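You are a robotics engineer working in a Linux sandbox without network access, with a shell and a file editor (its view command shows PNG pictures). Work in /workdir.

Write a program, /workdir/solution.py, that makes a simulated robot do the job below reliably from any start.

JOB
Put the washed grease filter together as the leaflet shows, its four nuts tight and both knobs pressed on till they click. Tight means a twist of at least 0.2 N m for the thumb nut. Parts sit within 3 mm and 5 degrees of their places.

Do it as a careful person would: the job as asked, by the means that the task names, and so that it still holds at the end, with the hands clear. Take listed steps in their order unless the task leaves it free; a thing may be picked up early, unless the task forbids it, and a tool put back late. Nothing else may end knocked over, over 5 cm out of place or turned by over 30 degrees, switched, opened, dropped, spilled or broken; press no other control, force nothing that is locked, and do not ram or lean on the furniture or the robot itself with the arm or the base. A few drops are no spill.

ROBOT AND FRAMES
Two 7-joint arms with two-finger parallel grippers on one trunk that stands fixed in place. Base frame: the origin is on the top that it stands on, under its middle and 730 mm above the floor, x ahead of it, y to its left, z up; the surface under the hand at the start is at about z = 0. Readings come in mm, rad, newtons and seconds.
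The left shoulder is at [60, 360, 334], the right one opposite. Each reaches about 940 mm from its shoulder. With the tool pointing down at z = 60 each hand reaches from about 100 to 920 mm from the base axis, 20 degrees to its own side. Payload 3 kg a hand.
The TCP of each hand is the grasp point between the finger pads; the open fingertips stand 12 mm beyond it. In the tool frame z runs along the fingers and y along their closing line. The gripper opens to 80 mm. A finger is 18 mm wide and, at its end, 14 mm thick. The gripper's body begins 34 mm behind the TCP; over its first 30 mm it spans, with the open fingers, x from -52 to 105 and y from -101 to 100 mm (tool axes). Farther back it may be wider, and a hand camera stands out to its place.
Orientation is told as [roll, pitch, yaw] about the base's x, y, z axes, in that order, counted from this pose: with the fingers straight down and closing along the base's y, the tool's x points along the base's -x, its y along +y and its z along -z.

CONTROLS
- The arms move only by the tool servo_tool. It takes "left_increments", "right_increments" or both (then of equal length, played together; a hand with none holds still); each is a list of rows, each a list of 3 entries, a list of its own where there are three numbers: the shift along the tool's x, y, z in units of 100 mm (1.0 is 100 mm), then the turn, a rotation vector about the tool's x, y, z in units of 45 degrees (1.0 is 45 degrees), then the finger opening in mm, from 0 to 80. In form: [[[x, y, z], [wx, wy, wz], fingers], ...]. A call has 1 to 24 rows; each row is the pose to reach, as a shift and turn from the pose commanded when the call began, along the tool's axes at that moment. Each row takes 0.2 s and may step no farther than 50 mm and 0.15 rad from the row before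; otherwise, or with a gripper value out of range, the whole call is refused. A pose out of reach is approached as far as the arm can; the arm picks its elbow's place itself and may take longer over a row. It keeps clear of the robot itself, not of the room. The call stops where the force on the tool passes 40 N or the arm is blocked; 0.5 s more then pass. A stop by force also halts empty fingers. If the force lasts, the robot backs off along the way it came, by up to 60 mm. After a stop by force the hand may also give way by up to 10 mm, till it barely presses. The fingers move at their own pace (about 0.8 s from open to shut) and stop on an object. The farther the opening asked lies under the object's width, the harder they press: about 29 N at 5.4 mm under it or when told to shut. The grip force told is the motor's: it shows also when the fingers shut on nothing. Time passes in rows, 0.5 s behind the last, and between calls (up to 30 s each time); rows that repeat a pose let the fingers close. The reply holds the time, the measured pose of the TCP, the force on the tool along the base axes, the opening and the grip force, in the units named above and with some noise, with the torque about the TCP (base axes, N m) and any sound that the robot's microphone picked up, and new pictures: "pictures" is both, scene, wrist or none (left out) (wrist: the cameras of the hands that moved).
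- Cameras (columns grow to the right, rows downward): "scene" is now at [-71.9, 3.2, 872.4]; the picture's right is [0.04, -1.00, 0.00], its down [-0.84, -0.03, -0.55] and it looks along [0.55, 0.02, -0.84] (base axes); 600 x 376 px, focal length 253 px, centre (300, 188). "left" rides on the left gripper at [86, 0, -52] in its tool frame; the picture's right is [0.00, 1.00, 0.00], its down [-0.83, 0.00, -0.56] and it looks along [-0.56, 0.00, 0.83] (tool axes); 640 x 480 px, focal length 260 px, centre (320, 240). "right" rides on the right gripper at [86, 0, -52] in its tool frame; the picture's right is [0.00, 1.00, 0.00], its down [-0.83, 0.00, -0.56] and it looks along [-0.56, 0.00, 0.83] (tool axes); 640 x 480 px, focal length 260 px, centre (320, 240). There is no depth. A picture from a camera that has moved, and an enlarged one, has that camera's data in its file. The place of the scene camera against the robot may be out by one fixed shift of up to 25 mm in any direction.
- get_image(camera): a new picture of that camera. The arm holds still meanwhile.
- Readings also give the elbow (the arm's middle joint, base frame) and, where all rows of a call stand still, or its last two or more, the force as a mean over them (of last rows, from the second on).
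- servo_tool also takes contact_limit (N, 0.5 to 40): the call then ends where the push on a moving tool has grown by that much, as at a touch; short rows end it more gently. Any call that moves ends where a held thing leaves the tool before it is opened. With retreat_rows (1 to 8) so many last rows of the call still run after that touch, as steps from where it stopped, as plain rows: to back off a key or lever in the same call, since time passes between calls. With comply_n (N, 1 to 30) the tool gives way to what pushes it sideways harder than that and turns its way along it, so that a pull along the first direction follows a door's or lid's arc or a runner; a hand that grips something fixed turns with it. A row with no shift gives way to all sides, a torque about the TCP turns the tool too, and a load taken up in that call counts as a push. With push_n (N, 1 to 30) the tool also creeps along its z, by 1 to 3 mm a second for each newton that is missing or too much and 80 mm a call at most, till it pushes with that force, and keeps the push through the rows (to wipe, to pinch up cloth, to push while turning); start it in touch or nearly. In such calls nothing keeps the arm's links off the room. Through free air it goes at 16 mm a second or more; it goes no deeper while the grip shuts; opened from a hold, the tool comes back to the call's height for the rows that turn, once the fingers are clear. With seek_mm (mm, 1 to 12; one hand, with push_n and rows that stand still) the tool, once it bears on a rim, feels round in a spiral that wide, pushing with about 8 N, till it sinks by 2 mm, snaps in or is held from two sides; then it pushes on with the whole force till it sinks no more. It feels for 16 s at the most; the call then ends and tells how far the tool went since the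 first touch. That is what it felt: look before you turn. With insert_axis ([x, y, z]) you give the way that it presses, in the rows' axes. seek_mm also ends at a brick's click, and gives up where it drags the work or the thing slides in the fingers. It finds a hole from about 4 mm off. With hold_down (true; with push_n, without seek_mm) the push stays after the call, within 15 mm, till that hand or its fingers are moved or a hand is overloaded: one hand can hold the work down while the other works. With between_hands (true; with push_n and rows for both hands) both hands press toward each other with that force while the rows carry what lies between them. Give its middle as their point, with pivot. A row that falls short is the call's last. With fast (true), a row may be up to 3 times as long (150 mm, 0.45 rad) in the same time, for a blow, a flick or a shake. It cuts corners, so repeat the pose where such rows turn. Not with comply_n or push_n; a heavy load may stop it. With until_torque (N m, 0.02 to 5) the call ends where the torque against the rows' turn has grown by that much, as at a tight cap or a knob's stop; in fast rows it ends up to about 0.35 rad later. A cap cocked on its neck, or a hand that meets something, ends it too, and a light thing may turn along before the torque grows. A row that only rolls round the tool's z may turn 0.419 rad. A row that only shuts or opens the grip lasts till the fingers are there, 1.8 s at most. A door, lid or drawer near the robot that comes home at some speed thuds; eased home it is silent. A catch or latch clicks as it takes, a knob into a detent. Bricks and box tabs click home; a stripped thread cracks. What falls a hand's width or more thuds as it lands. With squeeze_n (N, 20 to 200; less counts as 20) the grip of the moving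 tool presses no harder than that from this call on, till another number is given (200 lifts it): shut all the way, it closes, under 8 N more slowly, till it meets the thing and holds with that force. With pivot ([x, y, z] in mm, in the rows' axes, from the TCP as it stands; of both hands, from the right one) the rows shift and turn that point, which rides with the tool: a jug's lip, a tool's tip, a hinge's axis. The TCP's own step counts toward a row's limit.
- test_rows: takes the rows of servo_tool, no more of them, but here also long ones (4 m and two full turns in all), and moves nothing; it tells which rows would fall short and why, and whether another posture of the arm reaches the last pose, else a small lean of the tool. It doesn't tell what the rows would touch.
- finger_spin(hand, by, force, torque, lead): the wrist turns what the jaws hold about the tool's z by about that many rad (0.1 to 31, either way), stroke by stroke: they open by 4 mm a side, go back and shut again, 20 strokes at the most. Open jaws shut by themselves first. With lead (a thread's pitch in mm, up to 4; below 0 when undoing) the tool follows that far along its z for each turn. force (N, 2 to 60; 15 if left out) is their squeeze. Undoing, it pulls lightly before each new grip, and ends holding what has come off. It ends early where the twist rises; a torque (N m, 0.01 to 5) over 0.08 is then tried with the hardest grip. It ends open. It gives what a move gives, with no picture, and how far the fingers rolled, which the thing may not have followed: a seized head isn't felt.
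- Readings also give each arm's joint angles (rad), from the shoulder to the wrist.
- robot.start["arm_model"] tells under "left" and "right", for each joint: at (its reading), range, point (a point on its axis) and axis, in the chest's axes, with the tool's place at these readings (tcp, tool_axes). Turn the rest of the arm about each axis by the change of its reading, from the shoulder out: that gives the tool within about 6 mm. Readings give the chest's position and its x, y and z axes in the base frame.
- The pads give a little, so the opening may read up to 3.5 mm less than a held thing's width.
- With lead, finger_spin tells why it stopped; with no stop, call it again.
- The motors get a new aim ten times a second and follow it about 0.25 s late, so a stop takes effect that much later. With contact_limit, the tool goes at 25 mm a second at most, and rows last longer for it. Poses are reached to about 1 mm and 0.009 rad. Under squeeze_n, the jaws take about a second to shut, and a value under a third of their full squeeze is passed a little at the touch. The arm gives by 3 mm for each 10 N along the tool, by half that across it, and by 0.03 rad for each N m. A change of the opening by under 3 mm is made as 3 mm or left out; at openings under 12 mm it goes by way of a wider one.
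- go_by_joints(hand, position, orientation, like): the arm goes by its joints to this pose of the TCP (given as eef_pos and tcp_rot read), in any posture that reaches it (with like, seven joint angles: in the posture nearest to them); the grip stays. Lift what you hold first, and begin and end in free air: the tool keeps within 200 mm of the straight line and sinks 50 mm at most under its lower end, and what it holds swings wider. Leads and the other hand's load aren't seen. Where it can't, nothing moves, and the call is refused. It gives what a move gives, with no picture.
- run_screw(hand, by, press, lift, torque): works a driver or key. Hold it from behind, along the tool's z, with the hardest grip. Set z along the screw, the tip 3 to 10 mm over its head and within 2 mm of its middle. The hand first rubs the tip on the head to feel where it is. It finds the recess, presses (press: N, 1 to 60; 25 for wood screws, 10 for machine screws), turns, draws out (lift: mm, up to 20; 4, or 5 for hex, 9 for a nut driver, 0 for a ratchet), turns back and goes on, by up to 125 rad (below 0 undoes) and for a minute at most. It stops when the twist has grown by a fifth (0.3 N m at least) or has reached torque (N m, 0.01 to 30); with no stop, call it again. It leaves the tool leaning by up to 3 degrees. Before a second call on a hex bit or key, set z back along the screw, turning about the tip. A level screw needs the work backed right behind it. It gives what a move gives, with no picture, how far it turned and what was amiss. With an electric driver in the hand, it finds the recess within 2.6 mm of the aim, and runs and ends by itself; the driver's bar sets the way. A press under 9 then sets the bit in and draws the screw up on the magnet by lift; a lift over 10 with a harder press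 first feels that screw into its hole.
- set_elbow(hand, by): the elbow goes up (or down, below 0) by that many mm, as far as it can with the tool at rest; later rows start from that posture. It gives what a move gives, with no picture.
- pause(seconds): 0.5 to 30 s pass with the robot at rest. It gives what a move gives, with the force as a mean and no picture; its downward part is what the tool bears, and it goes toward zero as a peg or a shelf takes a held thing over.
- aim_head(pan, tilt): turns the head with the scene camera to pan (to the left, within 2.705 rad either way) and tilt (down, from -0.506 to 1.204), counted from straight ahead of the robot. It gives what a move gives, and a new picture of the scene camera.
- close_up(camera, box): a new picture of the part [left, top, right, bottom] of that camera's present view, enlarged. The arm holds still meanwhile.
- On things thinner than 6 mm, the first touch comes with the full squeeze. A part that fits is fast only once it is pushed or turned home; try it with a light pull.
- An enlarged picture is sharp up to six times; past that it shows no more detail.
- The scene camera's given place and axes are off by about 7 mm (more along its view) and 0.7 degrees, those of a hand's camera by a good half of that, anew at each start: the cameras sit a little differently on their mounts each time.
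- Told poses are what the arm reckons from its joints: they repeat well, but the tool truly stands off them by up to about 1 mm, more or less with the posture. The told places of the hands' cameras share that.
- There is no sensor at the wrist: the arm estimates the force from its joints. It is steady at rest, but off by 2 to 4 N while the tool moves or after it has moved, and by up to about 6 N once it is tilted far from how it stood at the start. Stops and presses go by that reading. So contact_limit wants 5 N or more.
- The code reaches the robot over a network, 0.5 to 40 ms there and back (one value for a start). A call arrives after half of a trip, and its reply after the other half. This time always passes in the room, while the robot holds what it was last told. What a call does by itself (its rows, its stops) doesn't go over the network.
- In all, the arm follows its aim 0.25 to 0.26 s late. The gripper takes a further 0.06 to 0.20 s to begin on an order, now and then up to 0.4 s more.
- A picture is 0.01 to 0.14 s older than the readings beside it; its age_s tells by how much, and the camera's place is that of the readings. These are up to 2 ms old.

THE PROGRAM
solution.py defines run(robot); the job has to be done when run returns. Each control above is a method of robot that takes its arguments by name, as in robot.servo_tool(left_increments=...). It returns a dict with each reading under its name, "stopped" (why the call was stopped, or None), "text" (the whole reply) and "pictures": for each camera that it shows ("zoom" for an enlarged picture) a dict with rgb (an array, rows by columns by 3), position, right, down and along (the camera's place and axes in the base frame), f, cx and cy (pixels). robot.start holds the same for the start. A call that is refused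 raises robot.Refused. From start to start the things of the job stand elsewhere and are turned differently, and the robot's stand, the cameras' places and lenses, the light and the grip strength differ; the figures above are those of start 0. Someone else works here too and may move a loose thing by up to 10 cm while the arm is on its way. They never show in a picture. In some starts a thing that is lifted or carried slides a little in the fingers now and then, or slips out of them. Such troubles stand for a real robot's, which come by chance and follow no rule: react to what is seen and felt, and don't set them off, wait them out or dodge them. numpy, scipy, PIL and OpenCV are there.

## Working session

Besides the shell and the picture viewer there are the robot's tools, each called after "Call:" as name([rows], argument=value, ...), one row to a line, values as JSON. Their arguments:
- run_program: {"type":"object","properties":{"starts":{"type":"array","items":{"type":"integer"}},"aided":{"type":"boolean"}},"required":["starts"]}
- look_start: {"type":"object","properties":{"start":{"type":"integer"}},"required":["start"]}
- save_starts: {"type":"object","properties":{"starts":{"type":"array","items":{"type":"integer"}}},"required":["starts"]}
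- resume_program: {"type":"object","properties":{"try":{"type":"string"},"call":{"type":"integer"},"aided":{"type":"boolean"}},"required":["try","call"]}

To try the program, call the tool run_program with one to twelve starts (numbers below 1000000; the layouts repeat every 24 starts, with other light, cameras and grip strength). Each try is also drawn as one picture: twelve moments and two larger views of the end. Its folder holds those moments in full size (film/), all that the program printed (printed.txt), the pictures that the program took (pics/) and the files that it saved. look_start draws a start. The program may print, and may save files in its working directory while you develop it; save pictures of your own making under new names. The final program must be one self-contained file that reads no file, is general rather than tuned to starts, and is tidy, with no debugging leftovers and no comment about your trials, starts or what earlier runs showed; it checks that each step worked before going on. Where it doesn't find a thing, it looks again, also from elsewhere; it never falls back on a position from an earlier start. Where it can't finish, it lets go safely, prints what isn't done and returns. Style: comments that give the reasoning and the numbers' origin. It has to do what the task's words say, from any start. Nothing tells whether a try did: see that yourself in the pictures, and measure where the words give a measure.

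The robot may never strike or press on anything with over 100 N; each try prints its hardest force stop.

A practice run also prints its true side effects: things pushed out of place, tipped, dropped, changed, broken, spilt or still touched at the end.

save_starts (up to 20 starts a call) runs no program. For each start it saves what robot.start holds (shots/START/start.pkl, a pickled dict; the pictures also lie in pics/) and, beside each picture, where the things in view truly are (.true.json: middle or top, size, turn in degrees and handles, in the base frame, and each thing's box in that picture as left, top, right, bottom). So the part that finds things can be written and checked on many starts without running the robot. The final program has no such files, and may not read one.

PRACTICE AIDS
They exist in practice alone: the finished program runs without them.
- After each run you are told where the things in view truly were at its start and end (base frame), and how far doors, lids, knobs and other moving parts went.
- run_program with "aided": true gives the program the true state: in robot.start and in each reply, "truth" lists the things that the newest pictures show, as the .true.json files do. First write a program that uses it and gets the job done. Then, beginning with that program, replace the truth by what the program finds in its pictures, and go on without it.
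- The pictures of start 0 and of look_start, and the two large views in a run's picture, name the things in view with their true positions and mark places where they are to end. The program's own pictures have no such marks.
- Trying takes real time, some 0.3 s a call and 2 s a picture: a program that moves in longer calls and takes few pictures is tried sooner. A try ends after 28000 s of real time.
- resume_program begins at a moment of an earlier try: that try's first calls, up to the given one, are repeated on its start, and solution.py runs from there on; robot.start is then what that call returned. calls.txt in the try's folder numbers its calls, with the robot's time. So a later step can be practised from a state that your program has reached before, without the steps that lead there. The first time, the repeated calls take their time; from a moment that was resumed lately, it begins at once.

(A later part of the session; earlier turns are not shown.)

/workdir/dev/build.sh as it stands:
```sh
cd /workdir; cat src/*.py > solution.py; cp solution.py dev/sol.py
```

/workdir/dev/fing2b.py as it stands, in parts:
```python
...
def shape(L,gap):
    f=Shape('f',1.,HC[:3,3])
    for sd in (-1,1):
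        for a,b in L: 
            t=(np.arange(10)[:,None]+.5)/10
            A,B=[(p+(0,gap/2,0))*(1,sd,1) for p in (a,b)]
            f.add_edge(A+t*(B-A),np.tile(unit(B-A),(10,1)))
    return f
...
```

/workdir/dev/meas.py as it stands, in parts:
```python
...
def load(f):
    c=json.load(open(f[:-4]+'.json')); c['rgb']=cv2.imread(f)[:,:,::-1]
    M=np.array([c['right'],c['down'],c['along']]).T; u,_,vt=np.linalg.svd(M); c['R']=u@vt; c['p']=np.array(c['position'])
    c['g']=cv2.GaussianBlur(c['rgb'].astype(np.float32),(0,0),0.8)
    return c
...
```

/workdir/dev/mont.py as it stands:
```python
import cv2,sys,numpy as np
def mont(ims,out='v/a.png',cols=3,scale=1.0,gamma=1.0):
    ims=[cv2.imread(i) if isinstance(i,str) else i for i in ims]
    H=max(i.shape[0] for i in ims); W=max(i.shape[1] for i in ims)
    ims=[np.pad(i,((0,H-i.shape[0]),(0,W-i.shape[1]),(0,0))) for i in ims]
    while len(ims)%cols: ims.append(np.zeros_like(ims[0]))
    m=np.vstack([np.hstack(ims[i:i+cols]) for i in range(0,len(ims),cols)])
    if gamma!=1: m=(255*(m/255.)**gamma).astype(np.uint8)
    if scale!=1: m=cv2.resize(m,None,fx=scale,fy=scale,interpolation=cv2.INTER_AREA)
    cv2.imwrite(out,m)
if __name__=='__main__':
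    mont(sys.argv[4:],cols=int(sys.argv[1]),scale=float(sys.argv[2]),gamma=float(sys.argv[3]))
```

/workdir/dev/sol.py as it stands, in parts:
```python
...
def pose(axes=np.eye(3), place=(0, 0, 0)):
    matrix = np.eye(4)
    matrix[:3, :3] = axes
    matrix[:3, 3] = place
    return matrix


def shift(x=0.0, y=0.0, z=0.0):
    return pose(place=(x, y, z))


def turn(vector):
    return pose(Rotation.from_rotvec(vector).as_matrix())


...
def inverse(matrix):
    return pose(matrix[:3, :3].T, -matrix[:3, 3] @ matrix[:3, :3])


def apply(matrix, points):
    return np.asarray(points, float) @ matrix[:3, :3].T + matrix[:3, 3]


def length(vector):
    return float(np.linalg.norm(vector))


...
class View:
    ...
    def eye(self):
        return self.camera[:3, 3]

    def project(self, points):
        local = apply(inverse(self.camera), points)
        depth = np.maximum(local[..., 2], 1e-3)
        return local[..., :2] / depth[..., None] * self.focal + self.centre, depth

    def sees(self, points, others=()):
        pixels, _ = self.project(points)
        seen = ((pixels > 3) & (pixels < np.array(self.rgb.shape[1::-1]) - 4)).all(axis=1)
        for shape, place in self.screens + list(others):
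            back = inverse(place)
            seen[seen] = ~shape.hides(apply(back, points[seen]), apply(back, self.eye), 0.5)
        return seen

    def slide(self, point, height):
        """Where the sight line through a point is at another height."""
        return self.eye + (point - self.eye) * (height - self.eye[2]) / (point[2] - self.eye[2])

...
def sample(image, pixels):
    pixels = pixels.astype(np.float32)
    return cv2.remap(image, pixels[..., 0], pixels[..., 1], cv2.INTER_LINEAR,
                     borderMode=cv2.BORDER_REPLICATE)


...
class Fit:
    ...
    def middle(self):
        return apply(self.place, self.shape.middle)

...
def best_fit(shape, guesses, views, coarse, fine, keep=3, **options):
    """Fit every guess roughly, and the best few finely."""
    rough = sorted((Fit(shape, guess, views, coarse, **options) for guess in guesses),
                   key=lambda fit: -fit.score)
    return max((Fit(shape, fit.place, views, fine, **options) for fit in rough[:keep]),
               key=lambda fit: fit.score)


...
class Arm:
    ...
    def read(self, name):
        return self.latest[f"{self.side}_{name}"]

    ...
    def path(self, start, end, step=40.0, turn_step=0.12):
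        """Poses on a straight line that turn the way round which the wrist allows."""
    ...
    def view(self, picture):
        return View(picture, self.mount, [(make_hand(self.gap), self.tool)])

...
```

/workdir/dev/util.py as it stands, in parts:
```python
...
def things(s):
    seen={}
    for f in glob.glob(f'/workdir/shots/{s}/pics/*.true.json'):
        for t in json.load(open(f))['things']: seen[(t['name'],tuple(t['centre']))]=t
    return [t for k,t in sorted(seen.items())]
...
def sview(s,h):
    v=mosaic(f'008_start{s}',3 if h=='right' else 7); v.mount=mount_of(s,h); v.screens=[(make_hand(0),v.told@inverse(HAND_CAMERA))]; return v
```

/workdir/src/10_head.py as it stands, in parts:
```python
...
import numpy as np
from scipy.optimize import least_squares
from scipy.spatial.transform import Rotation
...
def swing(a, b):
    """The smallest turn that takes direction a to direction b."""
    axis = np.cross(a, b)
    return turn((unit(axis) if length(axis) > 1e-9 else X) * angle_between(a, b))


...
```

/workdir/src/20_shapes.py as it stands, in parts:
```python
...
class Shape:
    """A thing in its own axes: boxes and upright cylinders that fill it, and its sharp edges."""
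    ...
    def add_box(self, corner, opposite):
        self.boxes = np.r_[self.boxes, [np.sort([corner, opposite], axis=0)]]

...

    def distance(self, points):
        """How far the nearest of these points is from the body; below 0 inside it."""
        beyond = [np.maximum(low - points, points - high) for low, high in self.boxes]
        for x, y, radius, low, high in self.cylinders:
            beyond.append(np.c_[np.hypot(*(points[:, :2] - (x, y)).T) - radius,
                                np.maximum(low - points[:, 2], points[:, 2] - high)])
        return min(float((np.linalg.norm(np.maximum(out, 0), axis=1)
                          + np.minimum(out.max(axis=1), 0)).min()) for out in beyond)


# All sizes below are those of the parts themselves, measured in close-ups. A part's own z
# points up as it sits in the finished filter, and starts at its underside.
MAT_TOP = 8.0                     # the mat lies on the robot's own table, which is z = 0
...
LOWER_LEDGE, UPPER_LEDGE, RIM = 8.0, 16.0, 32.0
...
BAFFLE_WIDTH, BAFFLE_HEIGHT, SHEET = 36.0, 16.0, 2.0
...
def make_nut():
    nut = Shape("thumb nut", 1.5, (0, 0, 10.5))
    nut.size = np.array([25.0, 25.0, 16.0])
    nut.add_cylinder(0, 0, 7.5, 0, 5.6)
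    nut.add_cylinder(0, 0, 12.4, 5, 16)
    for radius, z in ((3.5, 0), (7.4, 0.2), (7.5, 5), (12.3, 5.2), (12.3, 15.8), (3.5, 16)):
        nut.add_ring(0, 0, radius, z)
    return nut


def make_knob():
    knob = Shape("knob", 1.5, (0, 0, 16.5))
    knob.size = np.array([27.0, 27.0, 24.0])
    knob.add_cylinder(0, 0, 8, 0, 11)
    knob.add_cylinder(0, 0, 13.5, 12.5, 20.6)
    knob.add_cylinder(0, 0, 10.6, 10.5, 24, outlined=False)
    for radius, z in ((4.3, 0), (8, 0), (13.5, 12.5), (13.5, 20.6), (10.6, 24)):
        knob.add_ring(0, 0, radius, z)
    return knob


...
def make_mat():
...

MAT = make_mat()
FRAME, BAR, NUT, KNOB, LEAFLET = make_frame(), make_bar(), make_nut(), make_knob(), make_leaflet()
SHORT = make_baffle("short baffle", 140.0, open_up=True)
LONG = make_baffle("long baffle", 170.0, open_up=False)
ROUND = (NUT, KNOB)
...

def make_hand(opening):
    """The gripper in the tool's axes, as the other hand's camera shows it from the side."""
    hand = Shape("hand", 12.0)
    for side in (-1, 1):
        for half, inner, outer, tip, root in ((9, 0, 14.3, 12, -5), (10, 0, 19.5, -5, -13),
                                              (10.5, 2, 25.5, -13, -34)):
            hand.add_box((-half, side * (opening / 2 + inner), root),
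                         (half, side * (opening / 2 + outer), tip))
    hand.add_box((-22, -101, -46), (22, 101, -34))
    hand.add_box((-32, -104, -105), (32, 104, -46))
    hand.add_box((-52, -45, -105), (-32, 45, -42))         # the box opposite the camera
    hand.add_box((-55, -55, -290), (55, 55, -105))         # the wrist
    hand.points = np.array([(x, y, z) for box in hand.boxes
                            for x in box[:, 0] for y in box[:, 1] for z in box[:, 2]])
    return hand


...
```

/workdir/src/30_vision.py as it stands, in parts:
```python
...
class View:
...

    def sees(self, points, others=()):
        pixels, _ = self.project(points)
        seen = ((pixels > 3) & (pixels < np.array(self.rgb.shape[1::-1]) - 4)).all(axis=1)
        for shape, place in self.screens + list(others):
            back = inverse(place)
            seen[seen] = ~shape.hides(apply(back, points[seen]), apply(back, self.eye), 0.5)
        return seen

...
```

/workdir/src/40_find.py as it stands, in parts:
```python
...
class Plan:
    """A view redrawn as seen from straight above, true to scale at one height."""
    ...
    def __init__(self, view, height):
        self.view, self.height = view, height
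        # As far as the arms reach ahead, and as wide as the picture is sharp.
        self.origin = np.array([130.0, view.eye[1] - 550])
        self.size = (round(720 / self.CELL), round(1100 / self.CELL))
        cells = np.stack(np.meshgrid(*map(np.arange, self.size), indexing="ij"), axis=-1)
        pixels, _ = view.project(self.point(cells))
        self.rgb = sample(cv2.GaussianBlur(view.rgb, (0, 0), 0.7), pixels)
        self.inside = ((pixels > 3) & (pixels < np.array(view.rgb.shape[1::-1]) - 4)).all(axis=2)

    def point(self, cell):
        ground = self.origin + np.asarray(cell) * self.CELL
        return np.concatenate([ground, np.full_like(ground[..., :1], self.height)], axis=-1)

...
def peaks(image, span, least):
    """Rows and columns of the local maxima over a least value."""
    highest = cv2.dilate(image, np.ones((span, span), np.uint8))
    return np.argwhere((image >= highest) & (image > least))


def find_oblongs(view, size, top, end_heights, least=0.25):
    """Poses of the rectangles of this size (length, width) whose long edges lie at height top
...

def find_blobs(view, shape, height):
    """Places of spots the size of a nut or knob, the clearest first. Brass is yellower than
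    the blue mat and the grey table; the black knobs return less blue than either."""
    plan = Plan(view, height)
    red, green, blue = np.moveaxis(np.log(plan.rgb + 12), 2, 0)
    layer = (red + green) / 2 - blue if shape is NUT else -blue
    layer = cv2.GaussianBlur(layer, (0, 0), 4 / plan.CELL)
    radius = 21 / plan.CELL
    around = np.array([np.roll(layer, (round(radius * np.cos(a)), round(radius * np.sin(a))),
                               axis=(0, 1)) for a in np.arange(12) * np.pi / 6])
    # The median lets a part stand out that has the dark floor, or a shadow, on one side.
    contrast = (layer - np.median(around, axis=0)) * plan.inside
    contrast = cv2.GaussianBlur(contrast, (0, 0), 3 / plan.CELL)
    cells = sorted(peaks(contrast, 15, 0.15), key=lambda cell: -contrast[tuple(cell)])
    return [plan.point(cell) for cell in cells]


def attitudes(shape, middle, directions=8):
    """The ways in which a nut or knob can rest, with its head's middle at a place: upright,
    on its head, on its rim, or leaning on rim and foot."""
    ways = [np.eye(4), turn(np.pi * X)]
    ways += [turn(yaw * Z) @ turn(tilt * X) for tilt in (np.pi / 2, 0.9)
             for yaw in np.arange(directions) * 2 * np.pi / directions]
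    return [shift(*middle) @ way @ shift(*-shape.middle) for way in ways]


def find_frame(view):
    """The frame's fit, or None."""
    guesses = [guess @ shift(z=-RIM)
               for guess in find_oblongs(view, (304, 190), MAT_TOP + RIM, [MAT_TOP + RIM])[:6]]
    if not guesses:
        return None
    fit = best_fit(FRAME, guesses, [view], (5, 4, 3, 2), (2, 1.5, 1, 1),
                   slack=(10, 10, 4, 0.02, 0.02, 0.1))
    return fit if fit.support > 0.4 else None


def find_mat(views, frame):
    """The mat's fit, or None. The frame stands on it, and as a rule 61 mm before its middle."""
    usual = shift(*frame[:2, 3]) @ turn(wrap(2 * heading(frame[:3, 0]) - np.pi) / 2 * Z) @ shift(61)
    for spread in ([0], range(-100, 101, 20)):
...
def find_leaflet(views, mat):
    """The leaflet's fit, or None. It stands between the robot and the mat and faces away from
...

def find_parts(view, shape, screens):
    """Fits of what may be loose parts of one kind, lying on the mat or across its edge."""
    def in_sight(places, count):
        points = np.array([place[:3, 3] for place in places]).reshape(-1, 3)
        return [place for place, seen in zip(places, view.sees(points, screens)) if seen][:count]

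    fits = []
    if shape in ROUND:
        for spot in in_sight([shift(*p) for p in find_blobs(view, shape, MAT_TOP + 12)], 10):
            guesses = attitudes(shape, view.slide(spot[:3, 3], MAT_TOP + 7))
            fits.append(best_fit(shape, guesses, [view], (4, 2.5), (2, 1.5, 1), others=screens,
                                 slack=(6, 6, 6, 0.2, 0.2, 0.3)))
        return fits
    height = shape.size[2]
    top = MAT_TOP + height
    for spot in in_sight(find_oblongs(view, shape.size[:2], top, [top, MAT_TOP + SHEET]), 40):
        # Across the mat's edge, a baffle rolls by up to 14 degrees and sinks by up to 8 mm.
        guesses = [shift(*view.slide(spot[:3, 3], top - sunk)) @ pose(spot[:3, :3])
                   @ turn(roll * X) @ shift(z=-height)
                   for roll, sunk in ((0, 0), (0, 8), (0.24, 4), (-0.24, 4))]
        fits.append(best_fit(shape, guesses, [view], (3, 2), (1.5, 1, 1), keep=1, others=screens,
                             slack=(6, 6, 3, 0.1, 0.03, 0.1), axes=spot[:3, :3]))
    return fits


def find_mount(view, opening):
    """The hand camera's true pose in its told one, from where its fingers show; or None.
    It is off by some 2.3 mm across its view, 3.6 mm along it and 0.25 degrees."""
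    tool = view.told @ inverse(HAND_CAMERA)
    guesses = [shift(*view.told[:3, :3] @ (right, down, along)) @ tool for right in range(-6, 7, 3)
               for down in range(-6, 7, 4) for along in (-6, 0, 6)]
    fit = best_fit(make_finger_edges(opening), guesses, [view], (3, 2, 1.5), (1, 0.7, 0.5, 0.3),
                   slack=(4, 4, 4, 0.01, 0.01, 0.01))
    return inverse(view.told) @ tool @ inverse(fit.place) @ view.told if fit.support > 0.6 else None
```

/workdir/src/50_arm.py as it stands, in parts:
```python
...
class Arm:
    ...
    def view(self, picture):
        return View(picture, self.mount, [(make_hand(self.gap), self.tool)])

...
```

```bash
cd /workdir && python3 - <<'E'
s=open('src/40_find.py').read()
a=s.index('def find_parts('); b=s.index('def find_mount(')
s=s[:a]+'''def greenness(view, points):
    """How much more green than red the picture shows at some points. This tells the mat from
    steel and table even in shadow, where all of them turn blue."""
    red, green, _ = np.log(sample(view.rgb, view.project(points)[0][None])[0] + 12).T
    return green - red


def mat_level(view, mat):
    """The greenness half way between that of the mat and that of the table before it."""
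    strip = np.linspace((0, -450, 0), (0, 450, 0), 90)
    levels = []
    for x, z in ((-165, MAT_TOP), (-190, 0)):
        points = apply(mat, strip + (x, 0, z))
        levels.append(np.median(greenness(view, points[view.sees(points)])))
    return np.mean(levels)


def on_table(mat, point):
    """The table ends just beyond the mat, and 250 mm to each side of it."""
    x, y, _ = apply(inverse(mat), point)
    return x < 200 and abs(y) < 700


def find_steel(view, shape, mat, screens):
    """Fits of what may be baffles or bars of one kind, on the mat or across its edge."""
    height = shape.size[2]
    top = MAT_TOP + height
    face = np.array([(x, y, 0) for x in np.linspace(-0.45, 0.45, 12) for y in (-0.3, 0, 0.3)])
    level, fits = mat_level(view, mat), []
    for spot in find_oblongs(view, shape.size[:2], top, [top, MAT_TOP + SHEET]):
        points = apply(spot, face * shape.size)
        if (len(fits) == 20 or not on_table(mat, spot[:3, 3])
                or np.mean(view.sees(points, screens) & (greenness(view, points) < level)) < 0.75):
            continue
        # Across the mat's edge, a baffle rolls by up to 14 degrees and sinks by up to 8 mm.
        guesses = [shift(*view.slide(spot[:3, 3], top - sunk)) @ pose(spot[:3, :3])
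                   @ turn(roll * X) @ shift(z=-height)
                   for roll, sunk in ((0, 0), (0, 8), (0.24, 4), (-0.24, 4))]
        fits.append(best_fit(shape, guesses, [view], (3, 2), (1.5, 1, 1), keep=1, others=screens,
                             slack=(6, 6, 3, 0.1, 0.03, 0.1), axes=spot[:3, :3]))
    return fits


def find_mount('''+s[b+len('def find_mount('):]
s=s.replace("return [plan.point(cell) for cell in cells]","return [(plan.point(cell), contrast[tuple(cell)]) for cell in cells]")
open('src/40_find.py','w').write(s)
s=open('src/20_shapes.py').read()
s=s.replace('''# All sizes below''','''def separation(shape, place, other, other_place):
    """The distance between two bodies, as their edge points tell it; below 0 if they overlap."""
    relative = inverse(place) @ other_place
    return min(shape.distance(apply(relative, other.points)),
               other.distance(apply(inverse(relative), shape.points)))


# All sizes below''')
open('src/20_shapes.py','w').write(s)
E
sh dev/build.sh; cd dev; cat > t5.py <<'E'
from util import *
import sys
NM={SHORT:'short baffle',LONG:'long baffle',BAR:'clamp bar',KNOB:'lifting knob',NUT:'thumb nut'}
for s in map(int,sys.argv[1:]):
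    th=things(s); vs={h:sview(s,h) for h in ('right','left')}; f=f'mounts/scene{s}.pkl'
    if not os.path.exists(f):
        fr=max((find_frame(v) for v in vs.values()),key=lambda f:f.score); mat=find_mat(list(vs.values()),fr.place)
        o=sorted(vs.values(),key=lambda v:abs(v.eye[1]-fr.place[1,3])); l=find_leaflet(o,mat.place); pickle.dump((fr.place,mat.place,l.place),open(f,'wb'))
    fr,mat,l=pickle.load(open(f,'rb')); scr=[(FRAME,fr),(LEAFLET,l)]
    t=time.time(); fits=[]
    for v in vs.values():
        for sh in (SHORT,LONG,BAR): fits+=find_steel(v,sh,mat,scr)
    kept=[]
    def solid(f): 
        g=np.array([(x,y,z) for x in np.linspace(-.48,.48,20) for y in (-.4,0,.4) for z in (.5,)]); return apply(f.place,g*f.shape.size)
    def overlap(a,b): return (np.abs(apply(inverse(b.place),solid(a))[:,:2])<b.shape.size[:2]/2).all(1).any()
    for f in sorted(fits,key=lambda f:-f.score*f.support):
        if f.support>.3 and not any(overlap(f,k) or overlap(k,f) for k in kept): kept.append(f)
    print(s,round(time.time()-t),end=' ')
    for sh in (SHORT,LONG,BAR):
        T=[np.array(x['centre']) for x in th if x['name']==NM[sh]]; K=[f for f in kept if f.shape is sh]
        print(sh.name[:5],[round(max([f.support for f in K if length(f.middle[:2]-c[:2])<6],default=-1),2) for c in T],[(round(f.support,2),*np.round(f.middle).astype(int).tolist()) for f in K if min(length(f.middle[:2]-c[:2]) for c in T)>=6],end=' ')
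    print()
    scr+=[(f.shape,f.place) for f in kept if f.support>.45]
    for sh,h in ((KNOB,'right'),(KNOB,'left'),(NUT,'left'),(NUT,'right')):
        T=[np.array(x['centre']) for x in th if x['name']==NM[sh]]; v=vs[h]
        B=[(p,c) for p,c in find_blobs(v,sh,20) if on_table(mat,p) and v.sees(p[None]-6*Z,scr)[0]][:7]
        print('     ',sh.name,h,[(('*' if min(length(p[:2]-c[:2]) for c in T)<16 else '')+'%.2f %d %d'%(c,p[0],p[1])) for p,c in B])
E
export OMP_NUM_THREADS=1; (python3 t5.py 0 3 4 6 7 8 > /tmp/a.txt 2>&1 &  python3 t5.py 9 10 11 1 2 5 > /tmp/b.txt 2>&1; wait); cat /tmp/a.txt /tmp/b.txt | tr -d "',"
```

```text
0 23 short [0.84 0.78 0.71 0.64 0.67] [] long  [0.9 0.95 0.84 0.8] [(0.69 522 14 15) (0.79 383 12 16)] clamp [0.82 0.76] [] 
      knob right [0.89 467 206 0.58 687 218 0.53 355 -256 0.52 355 -284 0.50 535 -126 *0.50 542 -357 0.47 415 -257]
      knob left [1.00 695 -312 0.89 465 443 0.87 605 283 0.71 668 343 0.69 610 377 0.50 286 722 0.48 498 -104]
      thumb nut left [1.35 603 283 1.31 465 442 *1.20 610 377 *0.95 675 347 0.37 577 -161 0.37 660 -217 0.32 508 -283]
      thumb nut right [0.61 690 218 0.43 412 -346 0.42 551 -356 0.35 576 -294 0.34 653 -349 0.34 442 -297 0.33 375 -297]
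3 24 short [0.82 0.64 0.68 0.62 0.73] [] long  [0.94 0.87 0.77 0.84] [(0.72 569 -144 14) (0.77 429 -198 16)] clamp [0.83 0.76] [] 
      knob right [1.54 736 -231 1.49 737 -406 1.21 697 202 *0.90 661 -527 *0.81 432 -568 0.81 515 28 0.78 402 38]
      knob left [1.62 735 132 0.98 366 284 0.84 693 219 0.82 695 267 0.78 623 250 0.76 737 -315 0.52 391 177]
      thumb nut left [1.29 622 250 *0.80 365 280 0.50 735 311 0.45 735 132 0.40 692 -285 0.39 637 -287 0.28 636 -224]
      thumb nut right [1.01 703 216 0.60 740 211 0.41 675 -537 0.40 435 -579 0.39 738 -231 0.37 485 -351 0.37 620 -471]
4 23 short [0.69 0.76 0.61 0.58 0.63] [(0.3 361 -202 17)] long  [0.95 0.92 0.83 0.86] [(0.83 423 -128 12) (0.7 559 -150 17)] clamp [0.84 0.81] [] 
      knob right [1.27 733 -242 1.15 701 131 1.03 736 -418 0.91 511 41 0.89 592 103 0.88 443 41 0.84 650 40]
      knob left [1.70 562 331 1.13 270 305 0.93 703 147 0.71 658 254 0.65 645 250 0.60 626 141 0.51 740 -314]
      thumb nut left [*1.25 658 254 *1.19 708 146 0.88 268 305 0.85 563 330 0.51 742 340 0.40 686 -277 0.40 631 -277]
      thumb nut right [*0.90 705 138 0.74 736 218 0.40 520 -554 0.37 472 -338 0.36 421 -556 0.36 475 -459 0.35 436 -541]
6 22 short [0.81 0.65 0.71 0.64 0.7] [] long  [0.72 0.96 0.88 0.88] [(0.77 520 14 15) (0.79 379 -10 16)] clamp [0.84 0.81] [] 
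      knob right [1.24 607 185 1.05 482 209 1.02 396 185 1.02 545 185 *0.60 375 -233 0.59 687 216 0.56 245 -150]
      knob left [1.27 615 472 *1.14 376 -210 1.09 631 402 0.94 692 -313 0.87 350 379 *0.66 375 -234 0.58 483 222]
      thumb nut left [*1.33 483 221 *1.26 355 376 1.25 630 401 0.79 613 472 0.42 375 -233 0.38 637 -184 0.36 572 -184]
      thumb nut right [*1.09 482 216 0.61 687 216 0.40 373 -220 0.38 492 -440 0.37 381 -397 0.37 545 -408 0.36 502 -318]
7 24 short [0.71 0.64 0.65 0.57 0.63] [] long  [-1 0.89 0.8 -1] [(0.79 376 11 16) (0.64 313 12 7) (0.94 512 88 16) (0.4 658 484 9)] clamp [0.78 0.78] [] 
      knob right [0.97 601 207 0.89 541 204 0.68 690 214 *0.59 630 -342 0.52 361 -129 0.52 342 -291 0.52 527 -129]
      knob left [1.07 330 320 1.05 476 435 0.97 686 -314 0.84 630 -319 0.78 483 350 0.74 621 525 0.65 647 306]
      thumb nut left [*1.47 482 350 1.37 475 435 1.29 335 319 *1.10 657 311 0.39 628 -162 0.37 398 437 0.36 367 -195]
      thumb nut right [0.69 688 214 0.45 416 -380 0.40 378 -332 0.40 498 -299 0.40 642 -341 0.37 566 -299 0.36 516 -299]
8 25 short [0.77 0.71 0.61 0.58 0.56] [] long  [0.93 0.93 0.87 0.88] [(0.86 366 -98 18) (0.76 502 -74 15) (0.4 690 572 16)] clamp [0.76 -1] [(0.77 633 -94 1) (0.47 306 -67 8)] 
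      knob right [*1.10 271 -384 1.00 671 178 0.99 595 94 0.94 452 94 0.93 382 94 0.88 532 94 *0.66 388 -480]
      knob left [1.42 507 387 1.05 666 201 0.99 645 263 0.97 687 -315 0.55 430 332 0.51 347 64 0.46 420 66]
      thumb nut left [1.29 432 333 1.19 641 262 *0.81 510 388 *0.65 671 199 0.40 620 -270 0.39 626 -222 0.36 626 59]
      thumb nut right [0.69 683 219 *0.57 672 186 0.41 387 -491 0.38 628 -231 0.37 628 51 0.36 517 -299 0.35 526 -420]
9 23 short [0.75 0.72 0.63 -1 0.64] [(0.59 572 -213 18)] long  [0.54 0.86 0.86 0.87] [(0.8 380 28 16) (0.82 520 50 12)] clamp [0.84 0.81] [] 
      knob right [*0.91 500 -409 *0.67 618 -360 0.59 665 218 0.58 606 218 0.56 247 -158 0.54 346 -206 0.53 531 -113]
      knob left [1.19 441 493 1.02 426 439 0.99 686 -321 0.83 658 230 0.44 491 -87 0.43 405 162 0.41 345 390]
      thumb nut left [*1.34 426 439 1.20 440 488 *1.17 665 230 0.93 395 272 0.39 633 -146 0.37 641 184 0.37 568 -146]
      thumb nut right [0.60 687 218 *0.57 666 218 0.42 631 -359 0.36 402 -308 0.35 382 -303 0.33 567 -283 0.32 498 -283]
10 24 short [0.77 0.61 0.71 -1 -1] [(0.7 627 -251 9)] long  [0.96 0.94 0.84 0.88] [(0.63 595 -353 10) (0.88 362 23 17) (0.73 501 24 15)] clamp [0.85 0.83] [(0.4 671 235 8) (0.38 672 -166 8)] 
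      knob right [1.25 590 191 1.15 676 210 *1.12 515 -498 1.05 450 193 0.94 378 193 *0.70 605 -406 0.54 346 -139]
      knob left [1.03 671 232 1.01 647 426 0.83 331 366 0.82 355 676 0.67 325 199 0.64 691 -317 0.57 480 274]
      thumb nut left [1.19 332 199 1.18 336 364 *1.08 648 427 *0.72 681 231 0.38 618 -174 0.37 625 -127 0.36 553 -174]
      thumb nut right [*1.05 675 219 0.41 617 -411 0.38 421 -344 0.36 423 -366 0.35 622 -134 0.35 547 -186 0.34 615 -188]
11 23 short [0.65 0.78 -1 0.7 0.65] [(0.65 511 -252 8)] long  [0.69 0.75 0.88 0.88] [(0.83 378 54 15) (0.75 515 24 15)] clamp [0.85 0.83] [] 
      knob right [1.26 607 199 0.94 692 219 *0.81 615 -439 *0.76 650 -390 0.61 276 -163 0.47 436 -139 0.45 701 -393]
      knob left [0.94 412 386 0.80 563 442 0.80 555 432 0.75 645 311 0.67 692 -313 0.46 492 -116 0.38 401 131]
      thumb nut left [*1.38 412 384 1.17 561 439 *1.11 653 316 0.97 412 298 0.39 582 159 0.39 652 -215 0.37 575 -258]
      thumb nut right [0.77 691 219 0.41 661 -393 0.37 438 -309 0.37 580 -392 0.35 585 155 0.34 506 -308 0.34 577 -269]
1 22 short [0.75 0.77 0.7 0.66 0.69] [(0.51 306 74 11) (0.52 505 77 18) (0.58 366 76 16)] long  [0.95 0.95 0.87 0.88] [] clamp [0.86 0.84] [] 
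      knob right [1.26 597 201 1.01 531 201 1.01 451 201 0.95 381 199 *0.56 462 -347 0.54 521 -246 *0.49 420 -421]
      knob left [1.19 327 420 1.14 395 468 1.11 690 -318 0.85 658 285 0.79 638 423 0.47 356 171 0.39 392 135]
      thumb nut left [1.27 331 419 *1.23 395 463 *1.14 657 284 1.05 646 430 0.33 360 -205 0.32 422 -291 0.31 443 -290]
      thumb nut right [0.68 683 219 0.40 427 -420 0.39 461 -348 0.38 612 -367 0.33 622 -166 0.32 635 -178 0.31 355 -340]
2 22 short [0.84 0.81 0.68 0.7 0.71] [] long  [0.84 0.88 0.85 0.89] [(0.77 509 21 17) (0.78 370 -2 16)] clamp [0.86 0.84] [(0.43 312 -35 4)] 
      knob right [1.30 600 191 1.11 536 191 1.02 456 192 0.96 687 220 0.56 355 -142 0.49 341 -276 *0.49 355 -357]
      knob left [1.48 638 476 1.09 456 463 0.88 653 268 0.81 580 405 0.65 688 -311 0.53 358 165 0.48 485 -119]
      thumb nut left [*1.20 456 458 *1.19 580 405 1.15 651 268 0.86 638 475 0.41 627 -175 0.38 633 -126 0.37 578 -128]
      thumb nut right [0.90 685 220 0.42 412 -348 0.40 518 -381 0.37 347 -354 0.36 577 147 0.36 491 -312 0.36 632 146]
5 26 short [0.65 0.79 0.71 0.74 0.7] [(0.51 316 1 11)] long  [0.96 0.93 0.85 0.88] [(0.79 376 15 16) (0.74 514 41 14)] clamp [0.86 0.84] [] 
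      knob right [1.06 601 207 0.82 687 220 *0.78 491 -400 *0.74 640 -374 0.58 361 -123 0.57 342 -364 0.53 527 -124]
      knob left [1.20 316 409 1.01 495 438 0.75 687 -313 0.72 653 374 0.69 347 225 0.45 488 -98 0.42 400 150]
      thumb nut left [*1.28 495 436 1.17 351 224 *1.06 662 380 0.78 315 414 0.38 631 -156 0.38 637 -108 0.37 583 -108]
      thumb nut right [0.91 687 220 0.42 410 -347 0.40 652 -375 0.39 393 -333 0.37 431 -294 0.37 498 -294 0.37 566 -294]
```

```bash
cd /workdir && python3 - <<'E'
s=open('src/10_head.py').read()
s=s.replace("from scipy.optimize import least_squares","from scipy.optimize import linprog")
open('src/10_head.py','w').write(s)

s=open('src/20_shapes.py').read()
a=s.index('    def distance(self, points):'); b=s.index('def separation(')
s=s[:a]+'''    def distance(self, points):
        """How far the nearest of these points is from the body; below 0 inside it."""
        beyond = [np.maximum(self.boxes[:, None, 0] - points,
                             points - self.boxes[:, None, 1]).reshape(-1, 3)]
        for x, y, radius, low, high in self.cylinders:
            beyond.append(np.c_[np.hypot(*(points[:, :2] - (x, y)).T) - radius,
                                np.maximum(low - points[:, 2], points[:, 2] - high)])
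        return min(float((np.linalg.norm(np.maximum(out, 0), axis=1)
                          + np.minimum(out.max(axis=1), 0)).min(initial=1e3)) for out in beyond)


'''+s[b:]
s=s.replace('''MAT = make_mat()
''','''def make_block(name, corner, opposite):
    block = Shape(name, 1.0)
    block.add_box(corner, opposite)
    return block


MAT, TABLE = make_mat(), make_block("table", (-2e3, -2e3, -500), (2e3, 2e3, 0))
FRAME_BLOCK = make_block("room of the frame", (-152, -95, 0), (152, 95, RIM))
''')
s=s.replace('''    nut.size = np.array([25.0, 25.0, 16.0])
''','''    nut.size, nut.lean = np.array([25.0, 25.0, 16.0]), 0.8    # at rest on rim and collar
''').replace('''    knob.size = np.array([27.0, 27.0, 24.0])
''','''    knob.size, knob.lean = np.array([27.0, 27.0, 24.0]), 1.15
''')
s=s.replace('''    hand.points = np.array([(x, y, z) for box''','''    hand.add_box((74, -22, -78), (97, 22, -46))            # the camera, and its stalk
    hand.add_box((30, -22, -88), (106, 22, -58))
    hand.points = np.array([(x, y, z) for box''')
open('src/20_shapes.py','w').write(s)

s=open('src/30_vision.py').read()
s=s.replace('''    def sees(self, points, others=()):
        pixels, _ = self.project(points)
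        seen = ((pixels > 3) & (pixels < np.array(self.rgb.shape[1::-1]) - 4)).all(axis=1)
''','''    def frames(self, points):
        pixels, _ = self.project(points)
        return ((pixels > 3) & (pixels < np.array(self.rgb.shape[1::-1]) - 4)).all(axis=-1)

    def sees(self, points, others=()):
        seen = self.frames(points)
''')
open('src/30_vision.py','w').write(s)

s=open('src/40_find.py').read()
s=s.replace('''        pixels, _ = view.project(self.point(cells))
        self.rgb = sample(cv2.GaussianBlur(view.rgb, (0, 0), 0.7), pixels)
        self.inside = ((pixels > 3) & (pixels < np.array(view.rgb.shape[1::-1]) - 4)).all(axis=2)
''','''        points = self.point(cells)
        self.rgb = sample(cv2.GaussianBlur(view.rgb, (0, 0), 0.7), view.project(points)[0])
        self.inside = view.frames(points)
''')
a=s.index('def find_blobs('); b=s.index('def find_frame(')
s=s[:a]+'''def find_blobs(view, shape, height):
    """Places and contrasts of spots the size of a nut or knob, the clearest first. Brass is
    yellower than the blue mat and the grey table. The black knobs return less blue than
    either, and are less green than a shadow on the mat."""
    plan = Plan(view, height)
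    red, green, blue = np.moveaxis(np.log(plan.rgb + 12), 2, 0)
    yellow = (red + green) / 2 - blue
    layer = yellow if shape is NUT else -blue - np.abs(green - red) - 2 * np.maximum(yellow, 0)
    layer = cv2.GaussianBlur(layer, (0, 0), 4 / plan.CELL)
    radius = 21 / plan.CELL
    around = np.array([np.roll(layer, (round(radius * np.cos(a)), round(radius * np.sin(a))),
                               axis=(0, 1)) for a in np.arange(12) * np.pi / 6])
    # The median lets a part stand out that has the dark floor, or a shadow, on one side.
    contrast = (layer - np.median(around, axis=0)) * plan.inside
    contrast = cv2.GaussianBlur(contrast, (0, 0), 3 / plan.CELL)
    cells = sorted(peaks(contrast, 15, 0.3), key=lambda cell: -contrast[tuple(cell)])
    return [(plan.point(cell), contrast[tuple(cell)]) for cell in cells]


def attitudes(shape, middle, directions=8):
    """The ways in which a nut or knob can rest, with its head's middle at a place: upright,
    on its head, on its rim, or leaning on rim and foot."""
    ways = [np.eye(4), turn(np.pi * X)]
    ways += [turn(yaw * Z) @ turn(tilt * X) for tilt in (np.pi / 2, shape.lean)
             for yaw in np.arange(directions) * 2 * np.pi / directions]
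    return [shift(*middle) @ way @ shift(*-shape.middle) for way in ways]


def ground_at(mat, points, margin=0.0):
    """The height of mat or table under some points, with the mat taken wider by a margin."""
    local = apply(inverse(mat), points)[..., :2]
    return MAT_TOP * (np.abs(local) < MAT.boxes[0, 1, :2] + margin).all(axis=-1)


def at_rest(shape, spot, mat, margin):
    """A baffle's or bar's pose when it is laid down at a level spot. Across the mat's edge it
    tilts: it rests on the plane over the ground that lets its middle come lowest."""
    grid = shape.size * [(x, y, 0) for x in np.linspace(-0.5, 0.5, 35)
                         for y in np.linspace(-0.5, 0.5, 9)]
    ground = ground_at(mat, apply(spot, grid), margin)
    z, *slopes = linprog([1, 0, 0], -np.c_[np.ones(len(grid)), grid[:, :2]], -ground,
                         bounds=(None, None)).x
    return shift(*spot[:2, 3], z) @ pose(spot[:3, :3]) @ swing(Z, Z - (*slopes, 0))


'''+s[b:]
a=s.index('def find_steel('); b=s.index('def find_mount(')
s=s[:a]+'''def find_steel(view, shape, mat, screens):
    """Fits of what may be baffles or bars of one kind, on the mat or across its edge."""
    height = shape.size[2]
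    top = MAT_TOP + height
    face = np.array([(x, y, 0) for x in np.linspace(-0.45, 0.45, 12) for y in (-0.3, 0, 0.3)])
    level, fits = mat_level(view, mat), []
    for spot in find_oblongs(view, shape.size[:2], top, [top, MAT_TOP + SHEET], 0.18):
        points = apply(spot, face * shape.size)
        if (len(fits) == 16 or not on_table(mat, spot[:3, 3])
                or np.mean(view.sees(points, screens) & (greenness(view, points) < level)) < 0.7):
            continue
        guesses = []
        for margin in (-10, 0, 10):
            guess = at_rest(shape, spot, mat, margin)
            middle = apply(guess, height * Z)
            guess = shift(*view.slide(spot[:3, 3], middle[2]) - middle) @ guess
            if not any(np.allclose(guess, other, atol=0.01) for other in guesses):
                guesses.append(guess)
        # Those long edges that were found may be the lower ones.
        guesses += [guess @ shift(y=y) for guess in guesses for y in (-5, 5)]
        fits.append(best_fit(shape, guesses, [view], (3, 2), (1.5, 1, 1), keep=1, others=screens,
                             slack=(6, 6, 1.5, 0.04, 0.01, 0.1), axes=spot[:3, :3]))
    return [fit for fit in fits if fit.support > 0.35]


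def find_round(view, shape, mat, screens):
    """Fits of what may be nuts or knobs. From afar their edges tell little, so the colour's
    contrast counts toward the score."""
    fits = []
    for point, contrast in find_blobs(view, shape, MAT_TOP + shape.size[2] * 0.7):
        if (len(fits) == 6 or not on_table(mat, point)
                or not view.sees(point + np.array([20 * Y, -20 * Y]), screens).any()
                or not view.sees(point[None], screens)[0]
                or any(other.distance(apply(inverse(place), [point])) < 7
                       for other, place in screens)):
            continue
        ground = ground_at(mat, point)
        guesses = attitudes(shape, view.slide(point, ground + 11))
        guesses += [shift(*view.slide(point, ground + shape.middle[2])[:2] + (x, y), ground)
                    for x in (-5, 0, 5) for y in (-5, 0, 5)]
        fit = best_fit(shape, guesses, [view], (4, 2.5), (2, 1.5, 1), others=screens,
                       slack=(6, 6, 3, 0.1, 0.1, 0.3))
        fit.score = contrast * fit.support
        fits.append(fit)
    return [fit for fit in fits if fit.score > 0.15]


def overlap(first, second):
    """Whether two fits claim the same piece of ground."""
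    def covers(fit, other):
        spine = np.linspace(-0.4, 0.4, 25)[:, None] * other.shape.size * X + other.shape.middle
        local = apply(inverse(fit.place) @ other.place, spine) - fit.shape.middle
        return (np.abs(local) < np.maximum(fit.shape.size / 2, (0, 0, 14)) + 2).all(axis=1).any()
    return covers(first, second) or covers(second, first)


def find_parts(view, mat, screens):
    """Fits of all loose parts in a view. Where two overlap, the better one stands."""
    parts = []
    for finder, shapes in ((find_steel, (SHORT, LONG, BAR)), (find_round, (NUT,)),
                           (find_round, (KNOB,))):
        known = screens + [(part.shape, part.place) for part in parts if part.support > 0.5]
        fits = [fit for shape in shapes for fit in finder(view, shape, mat, known)]
        for fit in sorted(fits, key=lambda fit: -fit.score * fit.support):
            if not any(overlap(fit, part) for part in parts):
                parts.append(fit)
    return parts


'''+s[b:]
open('src/40_find.py','w').write(s)
E
sh dev/build.sh; cd dev; cat > t5.py <<'E'
from util import *
import sys
NM={SHORT:'short baffle',LONG:'long baffle',BAR:'clamp bar',KNOB:'lifting knob',NUT:'thumb nut'}
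for s in map(int,sys.argv[1:]):
    th=things(s); fr,mat,l=pickle.load(open(f'mounts/scene{s}.pkl','rb')); scr=[(FRAME_BLOCK,fr),(LEAFLET,l)]
    for h,sg in (('right',-1),('left',1)):
        t=time.time(); v=sview(s,h); kept=find_parts(v,mat,scr); kept=[f for f in kept if (f.middle[1]-fr[1,3])*sg>-130]
        print(s,h[0],round(time.time()-t),end=' ')
        for sh in NM:
            T=[np.array(x['centre']) for x in th if x['name']==NM[sh] and (x['centre'][1]-fr[1,3])*sg>-130]; K=[f for f in kept if f.shape is sh]
            q=lambda f:round(f.score if sh in ROUND else f.support,2)
            if T or K: print(sh.name[-4:] if sh in ROUND else sh.name[:2],[max([q(f) for f in K if length(f.middle[:2]-c[:2])<6],default=-1) for c in T],*[(q(f),*np.round(f.middle).astype(int).tolist()) for f in K if min([length(f.middle[:2]-c[:2]) for c in T]+[99])>=6],end=' ')
        print()
E
export OMP_NUM_THREADS=1; (python3 t5.py 0 3 4 6 7 8 > /tmp/a.txt 2>&1 &  python3 t5.py 9 10 11 1 2 5 > /tmp/b.txt 2>&1; wait); cat /tmp/a.txt /tmp/b.txt | tr -d "'," | sed 's/np.float32(\([0-9.]*\))/\1/g; s/np.float64(\([0-9.]*\))/\1/g'
```

```text
Traceback (most recent call last):
  File "/workdir/dev/t5.py" line 7 in <module>
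    t=time.time(); v=sview(sh); kept=find_parts(vmatscr); kept=[f for f in kept if (f.middle[1]-fr[13])*sg>-130]
                                      ~~~~~~~~~~^^^^^^^^^^^
  File "/workdir/dev/sol.py" line 728 in find_parts
    fits = [fit for shape in shapes for fit in finder(view shape mat known)]
                                               ~~~~~~^^^^^^^^^^^^^^^^^^^^^^^^^
  File "/workdir/dev/sol.py" line 671 in find_steel
    level fits = mat_level(view mat) []
                  ~~~~~~~~~^^^^^^^^^^^
  File "/workdir/dev/sol.py" line 656 in mat_level
    levels.append(np.median(greenness(view points[view.sees(points)])))
                            ~~~~~~~~~^^^^^^^^^^^^^^^^^^^^^^^^^^^^^^^^^
  File "/workdir/dev/sol.py" line 646 in greenness
    red green _ = np.log(sample(view.rgb view.project(points)[0][None])[0] + 12).T
                           ~~~~~~^^^^^^^^^^^^^^^^^^^^^^^^^^^^^^^^^^^^^^^^^
  File "/workdir/dev/sol.py" line 389 in sample
    return cv2.remap(image pixels[... 0] pixels[... 1] cv2.INTER_LINEAR
           ~~~~~~~~~^^^^^^^^^^^^^^^^^^^^^^^^^^^^^^^^^^^^^^^^^^^^^^^^^^^^^^^^^
cv2.error: OpenCV(4.12.0) /io/opencv/modules/imgproc/src/imgwarp.cpp:1703: error: (-215:Assertion failed) !_map1.empty() in function remap

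Traceback (most recent call last):
  File "/workdir/dev/t5.py" line 7 in <module>
    t=time.time(); v=sview(sh); kept=find_parts(vmatscr); kept=[f for f in kept if (f.middle[1]-fr[13])*sg>-130]
                                      ~~~~~~~~~~^^^^^^^^^^^
  File "/workdir/dev/sol.py" line 728 in find_parts
    fits = [fit for shape in shapes for fit in finder(view shape mat known)]
                                               ~~~~~~^^^^^^^^^^^^^^^^^^^^^^^^^
  File "/workdir/dev/sol.py" line 671 in find_steel
    level fits = mat_level(view mat) []
                  ~~~~~~~~~^^^^^^^^^^^
  File "/workdir/dev/sol.py" line 656 in mat_level
    levels.append(np.median(greenness(view points[view.sees(points)])))
                            ~~~~~~~~~^^^^^^^^^^^^^^^^^^^^^^^^^^^^^^^^^
  File "/workdir/dev/sol.py" line 646 in greenness
    red green _ = np.log(sample(view.rgb view.project(points)[0][None])[0] + 12).T
                           ~~~~~~^^^^^^^^^^^^^^^^^^^^^^^^^^^^^^^^^^^^^^^^^
  File "/workdir/dev/sol.py" line 389 in sample
    return cv2.remap(image pixels[... 0] pixels[... 1] cv2.INTER_LINEAR
           ~~~~~~~~~^^^^^^^^^^^^^^^^^^^^^^^^^^^^^^^^^^^^^^^^^^^^^^^^^^^^^^^^^
cv2.error: OpenCV(4.12.0) /io/opencv/modules/imgproc/src/imgwarp.cpp:1703: error: (-215:Assertion failed) !_map1.empty() in function remap
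```

```bash
cd /workdir && python3 - <<'E'
s=open('src/20_shapes.py').read()
s=s.replace("def make_hand(opening):","def make_hand(opening, with_camera=True):")
s=s.replace('''    hand.add_box((74, -22, -78), (97, 22, -46))            # the camera, and its stalk
    hand.add_box((30, -22, -88), (106, 22, -58))
''','''    if with_camera:
        hand.add_box((74, -22, -78), (97, 22, -46))
        hand.add_box((30, -22, -88), (106, 22, -58))
''')
open('src/20_shapes.py','w').write(s)
s=open('src/50_arm.py').read()
s=s.replace("make_hand(self.gap)","make_hand(self.gap, False)")
open('src/50_arm.py','w').write(s)
s=open('src/40_find.py').read()
s=s.replace('''        points = apply(mat, strip + (x, 0, z))
        levels.append(np.median(greenness(view, points[view.sees(points)])))
    return np.mean(levels)''','''        points = apply(mat, strip + (x, 0, z))
        seen = view.sees(points)
        if not seen.any():
            return np.inf
        levels.append(np.median(greenness(view, points)[seen]))
    return np.mean(levels)''')
open('src/40_find.py','w').write(s)
E
sed -i 's/make_hand(0)/make_hand(0,False)/' dev/util.py; sh dev/build.sh; cd dev
cat > t5.sh <<'E'
export OMP_NUM_THREADS=1; (python3 t5.py 0 3 4 6 7 8 > /tmp/a.txt 2>&1 &  python3 t5.py 9 10 11 1 2 5 > /tmp/b.txt 2>&1; wait); cat /tmp/a.txt /tmp/b.txt | tr -d "'," | sed 's/np.float32(\([0-9.]*\))/\1/g; s/np.float64(\([0-9.]*\))/\1/g'
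E
sh t5.sh
```

```text
0 r 18 sh [0.73 0.7 0.71 0.64 0.67] cl [0.82 -1] (0.42 665 72 12) knob [-1 -1] (0.2 352 -274 19)  nut [] (0.24 414 -346 18) (0.23 550 -357 18) 
0 l 26 lo [0.9 0.95 0.86 0.79] cl [0.81 0.76] knob [] (0.21 705 178 11) (0.2 278 734 12)  nut [0.86 0.6] (1.01 465 440 22) (0.97 601 284 21) 
3 r 30 sh [0.71 0.54 0.68 0.66 0.73] cl [0.83 0.75] knob [-1 -1] (0.49 732 -402 18)  nut [] (0.26 435 -582 18) (0.19 673 -535 19) (0.16 747 -230 11) 
3 l 20 lo [0.94 0.74 0.75 0.82] cl [0.79 0.72] knob [] (0.18 392 174 19) (0.22 737 140 25)  nut [0.45 -1] (0.91 621 250 21) 
4 r 24 sh [0.69 0.72 -1 0.65 0.62] lo [] (0.66 550 -380 17) cl [0.84 0.8] knob [-1 0.46] (0.31 742 -420 11)  nut [] (0.25 520 -556 19) 
4 l 20 lo [0.96 0.75 0.85 0.86] cl [0.76 0.72] knob [] (0.47 744 165 11)  nut [0.82 0.77] (0.7 270 305 14) (0.52 566 333 11) 
6 r 20 sh [0.67 0.72 0.66 0.66 0.69] cl [0.84 0.81] knob [-1 -1]  nut [] (0.24 374 -220 17) (0.21 494 -441 18) 
6 l 26 lo [0.75 0.96 0.89 0.88] cl [0.83 0.79]  nut [1.1 1.18] (0.95 629 401 21) (0.58 616 475 12) 
7 r 31 sh [0.71 -1 0.65 0.55 0.63] lo [] (0.59 313 39 8) (0.61 507 -221 18) cl [0.77 0.78] knob [-1 -1]  nut [] (0.27 416 -379 19) (0.24 642 -341 19) 
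7 l 30 lo [0.6 0.72 0.8 -1] (0.4 654 483 15) cl [0.77 0.77] (0.38 316 -90 4) knob [] (0.18 509 269 19) (0.19 625 533 11)  nut [1.12 0.69] (1.14 331 320 21) (1.03 475 432 22) 
8 r 25 sh [0.71 0.71 0.67 0.61 0.64] cl [0.76 0.75] (0.42 309 -48 4) knob [0.85 -1]  nut [] (0.24 388 -493 17) 
8 l 23 lo [0.92 0.92 0.87 0.88] cl [0.59 0.57] (0.44 305 -48 4)  nut [0.46 0.33] (1.23 431 332 21) (0.93 642 263 21) 
9 r 20 sh [0.65 0.72 -1 0.58 0.61] lo [] (0.58 509 -205 18) cl [0.77 0.77] knob [0.62 -1]  nut [] (0.2 628 -359 19) 
9 l 28 lo [0.71 0.85 0.86 0.86] cl [0.84 0.81]  nut [1.12 0.85] (0.95 441 489 22) (0.8 396 272 22) 
10 r 19 sh [0.77 0.56 0.64 0.65 0.66] cl [0.64 0.79] (0.38 669 -279 10) knob [0.87 -1]  nut [] (0.21 615 -409 18) 
10 l 31 lo [0.96 0.93 0.84 0.88] cl [0.83 0.82] (0.37 669 134 12)  nut [0.75 -1] (1.09 328 199 22) (1.03 334 363 21) 
11 r 21 sh [0.64 0.7 0.7 0.7 0.65] cl [0.85 0.83] knob [0.75 -1]  nut [] (0.26 663 -394 18) 
11 l 21 sh [] (0.68 333 289 16) lo [-1 0.76 0.84 0.88] cl [0.84 0.8]  nut [1.2 0.8] (0.91 415 298 22) (0.92 561 439 22) 
1 r 27 sh [0.77 0.72 0.74 0.66 0.69] lo [] (0.37 303 48 8) cl [0.86 0.84] knob [-1 -1]  nut [] (0.24 460 -349 19) (0.21 427 -419 20) 
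1 l 32 lo [0.95 0.95 0.87 0.88] cl [0.83 0.81] knob [] (0.17 686 470 11)  nut [0.98 0.83] (1.09 329 417 22) (0.72 647 430 21) 
2 r 16 sh [0.75 0.78 -1 0.63 0.67] lo [] (0.63 499 -233 17) cl [0.82 0.56] (0.42 312 -14 5) knob [-1 -1]  nut [] (0.24 411 -348 18) (0.21 346 -354 17) 
2 l 25 lo [0.82 0.88 0.84 0.88] cl [0.85 0.83]  nut [0.93 1.02] (0.92 652 268 21) (0.47 643 483 12) 
5 r 23 sh [0.63 0.74 0.7 0.66 0.66] cl [0.58 0.57] (0.39 319 -66 4) knob [0.68 -1]  nut [] (0.25 654 -376 19) 
5 l 32 lo [0.96 0.9 0.85 0.88] cl [0.86 0.83] (0.37 318 -27 5)  nut [1.08 0.79] (1.11 349 226 21) (0.45 313 418 12) 
```

```bash
cd /workdir/dev && cat > prof.py <<'E'
from util import *
import cProfile,pstats
s=4; fr,mat,l=pickle.load(open(f'mounts/scene{s}.pkl','rb')); scr=[(FRAME_BLOCK,fr),(LEAFLET,l)]; v=sview(s,'right')
cProfile.run('find_parts(v,mat,scr)','/tmp/p'); pstats.Stats('/tmp/p').sort_stats('cumtime').print_stats(18)
E
OMP_NUM_THREADS=1 python3 prof.py | cut -c1-130 | tail -24; nproc; uptime
```

```text
   Ordered by: cumulative time
   List reduced from 311 to 18 due to restriction <18>

   ncalls  tottime  percall  cumtime  percall filename:lineno(function)
        3    1.382    0.461   22.102    7.367 /workdir/dev/sol.py:516(find_oblongs)
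    18478    0.393    0.000   15.871    0.001 {built-in method builtins.all}
  4305563    2.674    0.000   15.478    0.000 /workdir/dev/sol.py:547(<genexpr>)
  4299654    2.164    0.000   12.832    0.000 /workdir/dev/sol.py:50(length)
       60    0.000    0.000    3.737    0.062 /workdir/dev/sol.py:471(best_fit)
      576    0.100    0.000    3.733    0.006 /workdir/dev/sol.py:440(__init__)
     1812    0.016    0.000    3.289    0.002 /workdir/dev/sol.py:466(matches)
     1812    0.444    0.000    3.273    0.002 /workdir/dev/sol.py:394(match_edges)
9646/2266    0.008    0.000    3.148    0.001 {built-in method builtins.sorted}
      552    0.002    0.000    3.142    0.006 /workdir/dev/sol.py:473(<genexpr>)
        2    0.002    0.001    2.950    1.475 /workdir/dev/sol.py:695(find_round)
  4299654    2.096    0.000    2.096    0.000 {method 'dot' of 'numpy.ndarray' objects}
     2207    0.098    0.000    1.770    0.001 /workdir/dev/sol.py:367(sees)
    21115    0.700    0.000    1.586    0.000 /workdir/dev/sol.py:138(hides)
      972    1.377    0.001    1.377    0.001 {blur}
   154687    1.227    0.000    1.227    0.000 {method 'reduce' of 'numpy.ufunc' objects}


2
 07:36:04 up  1:06,  0 users,  load average: 1.73, 2.36, 1.68
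```

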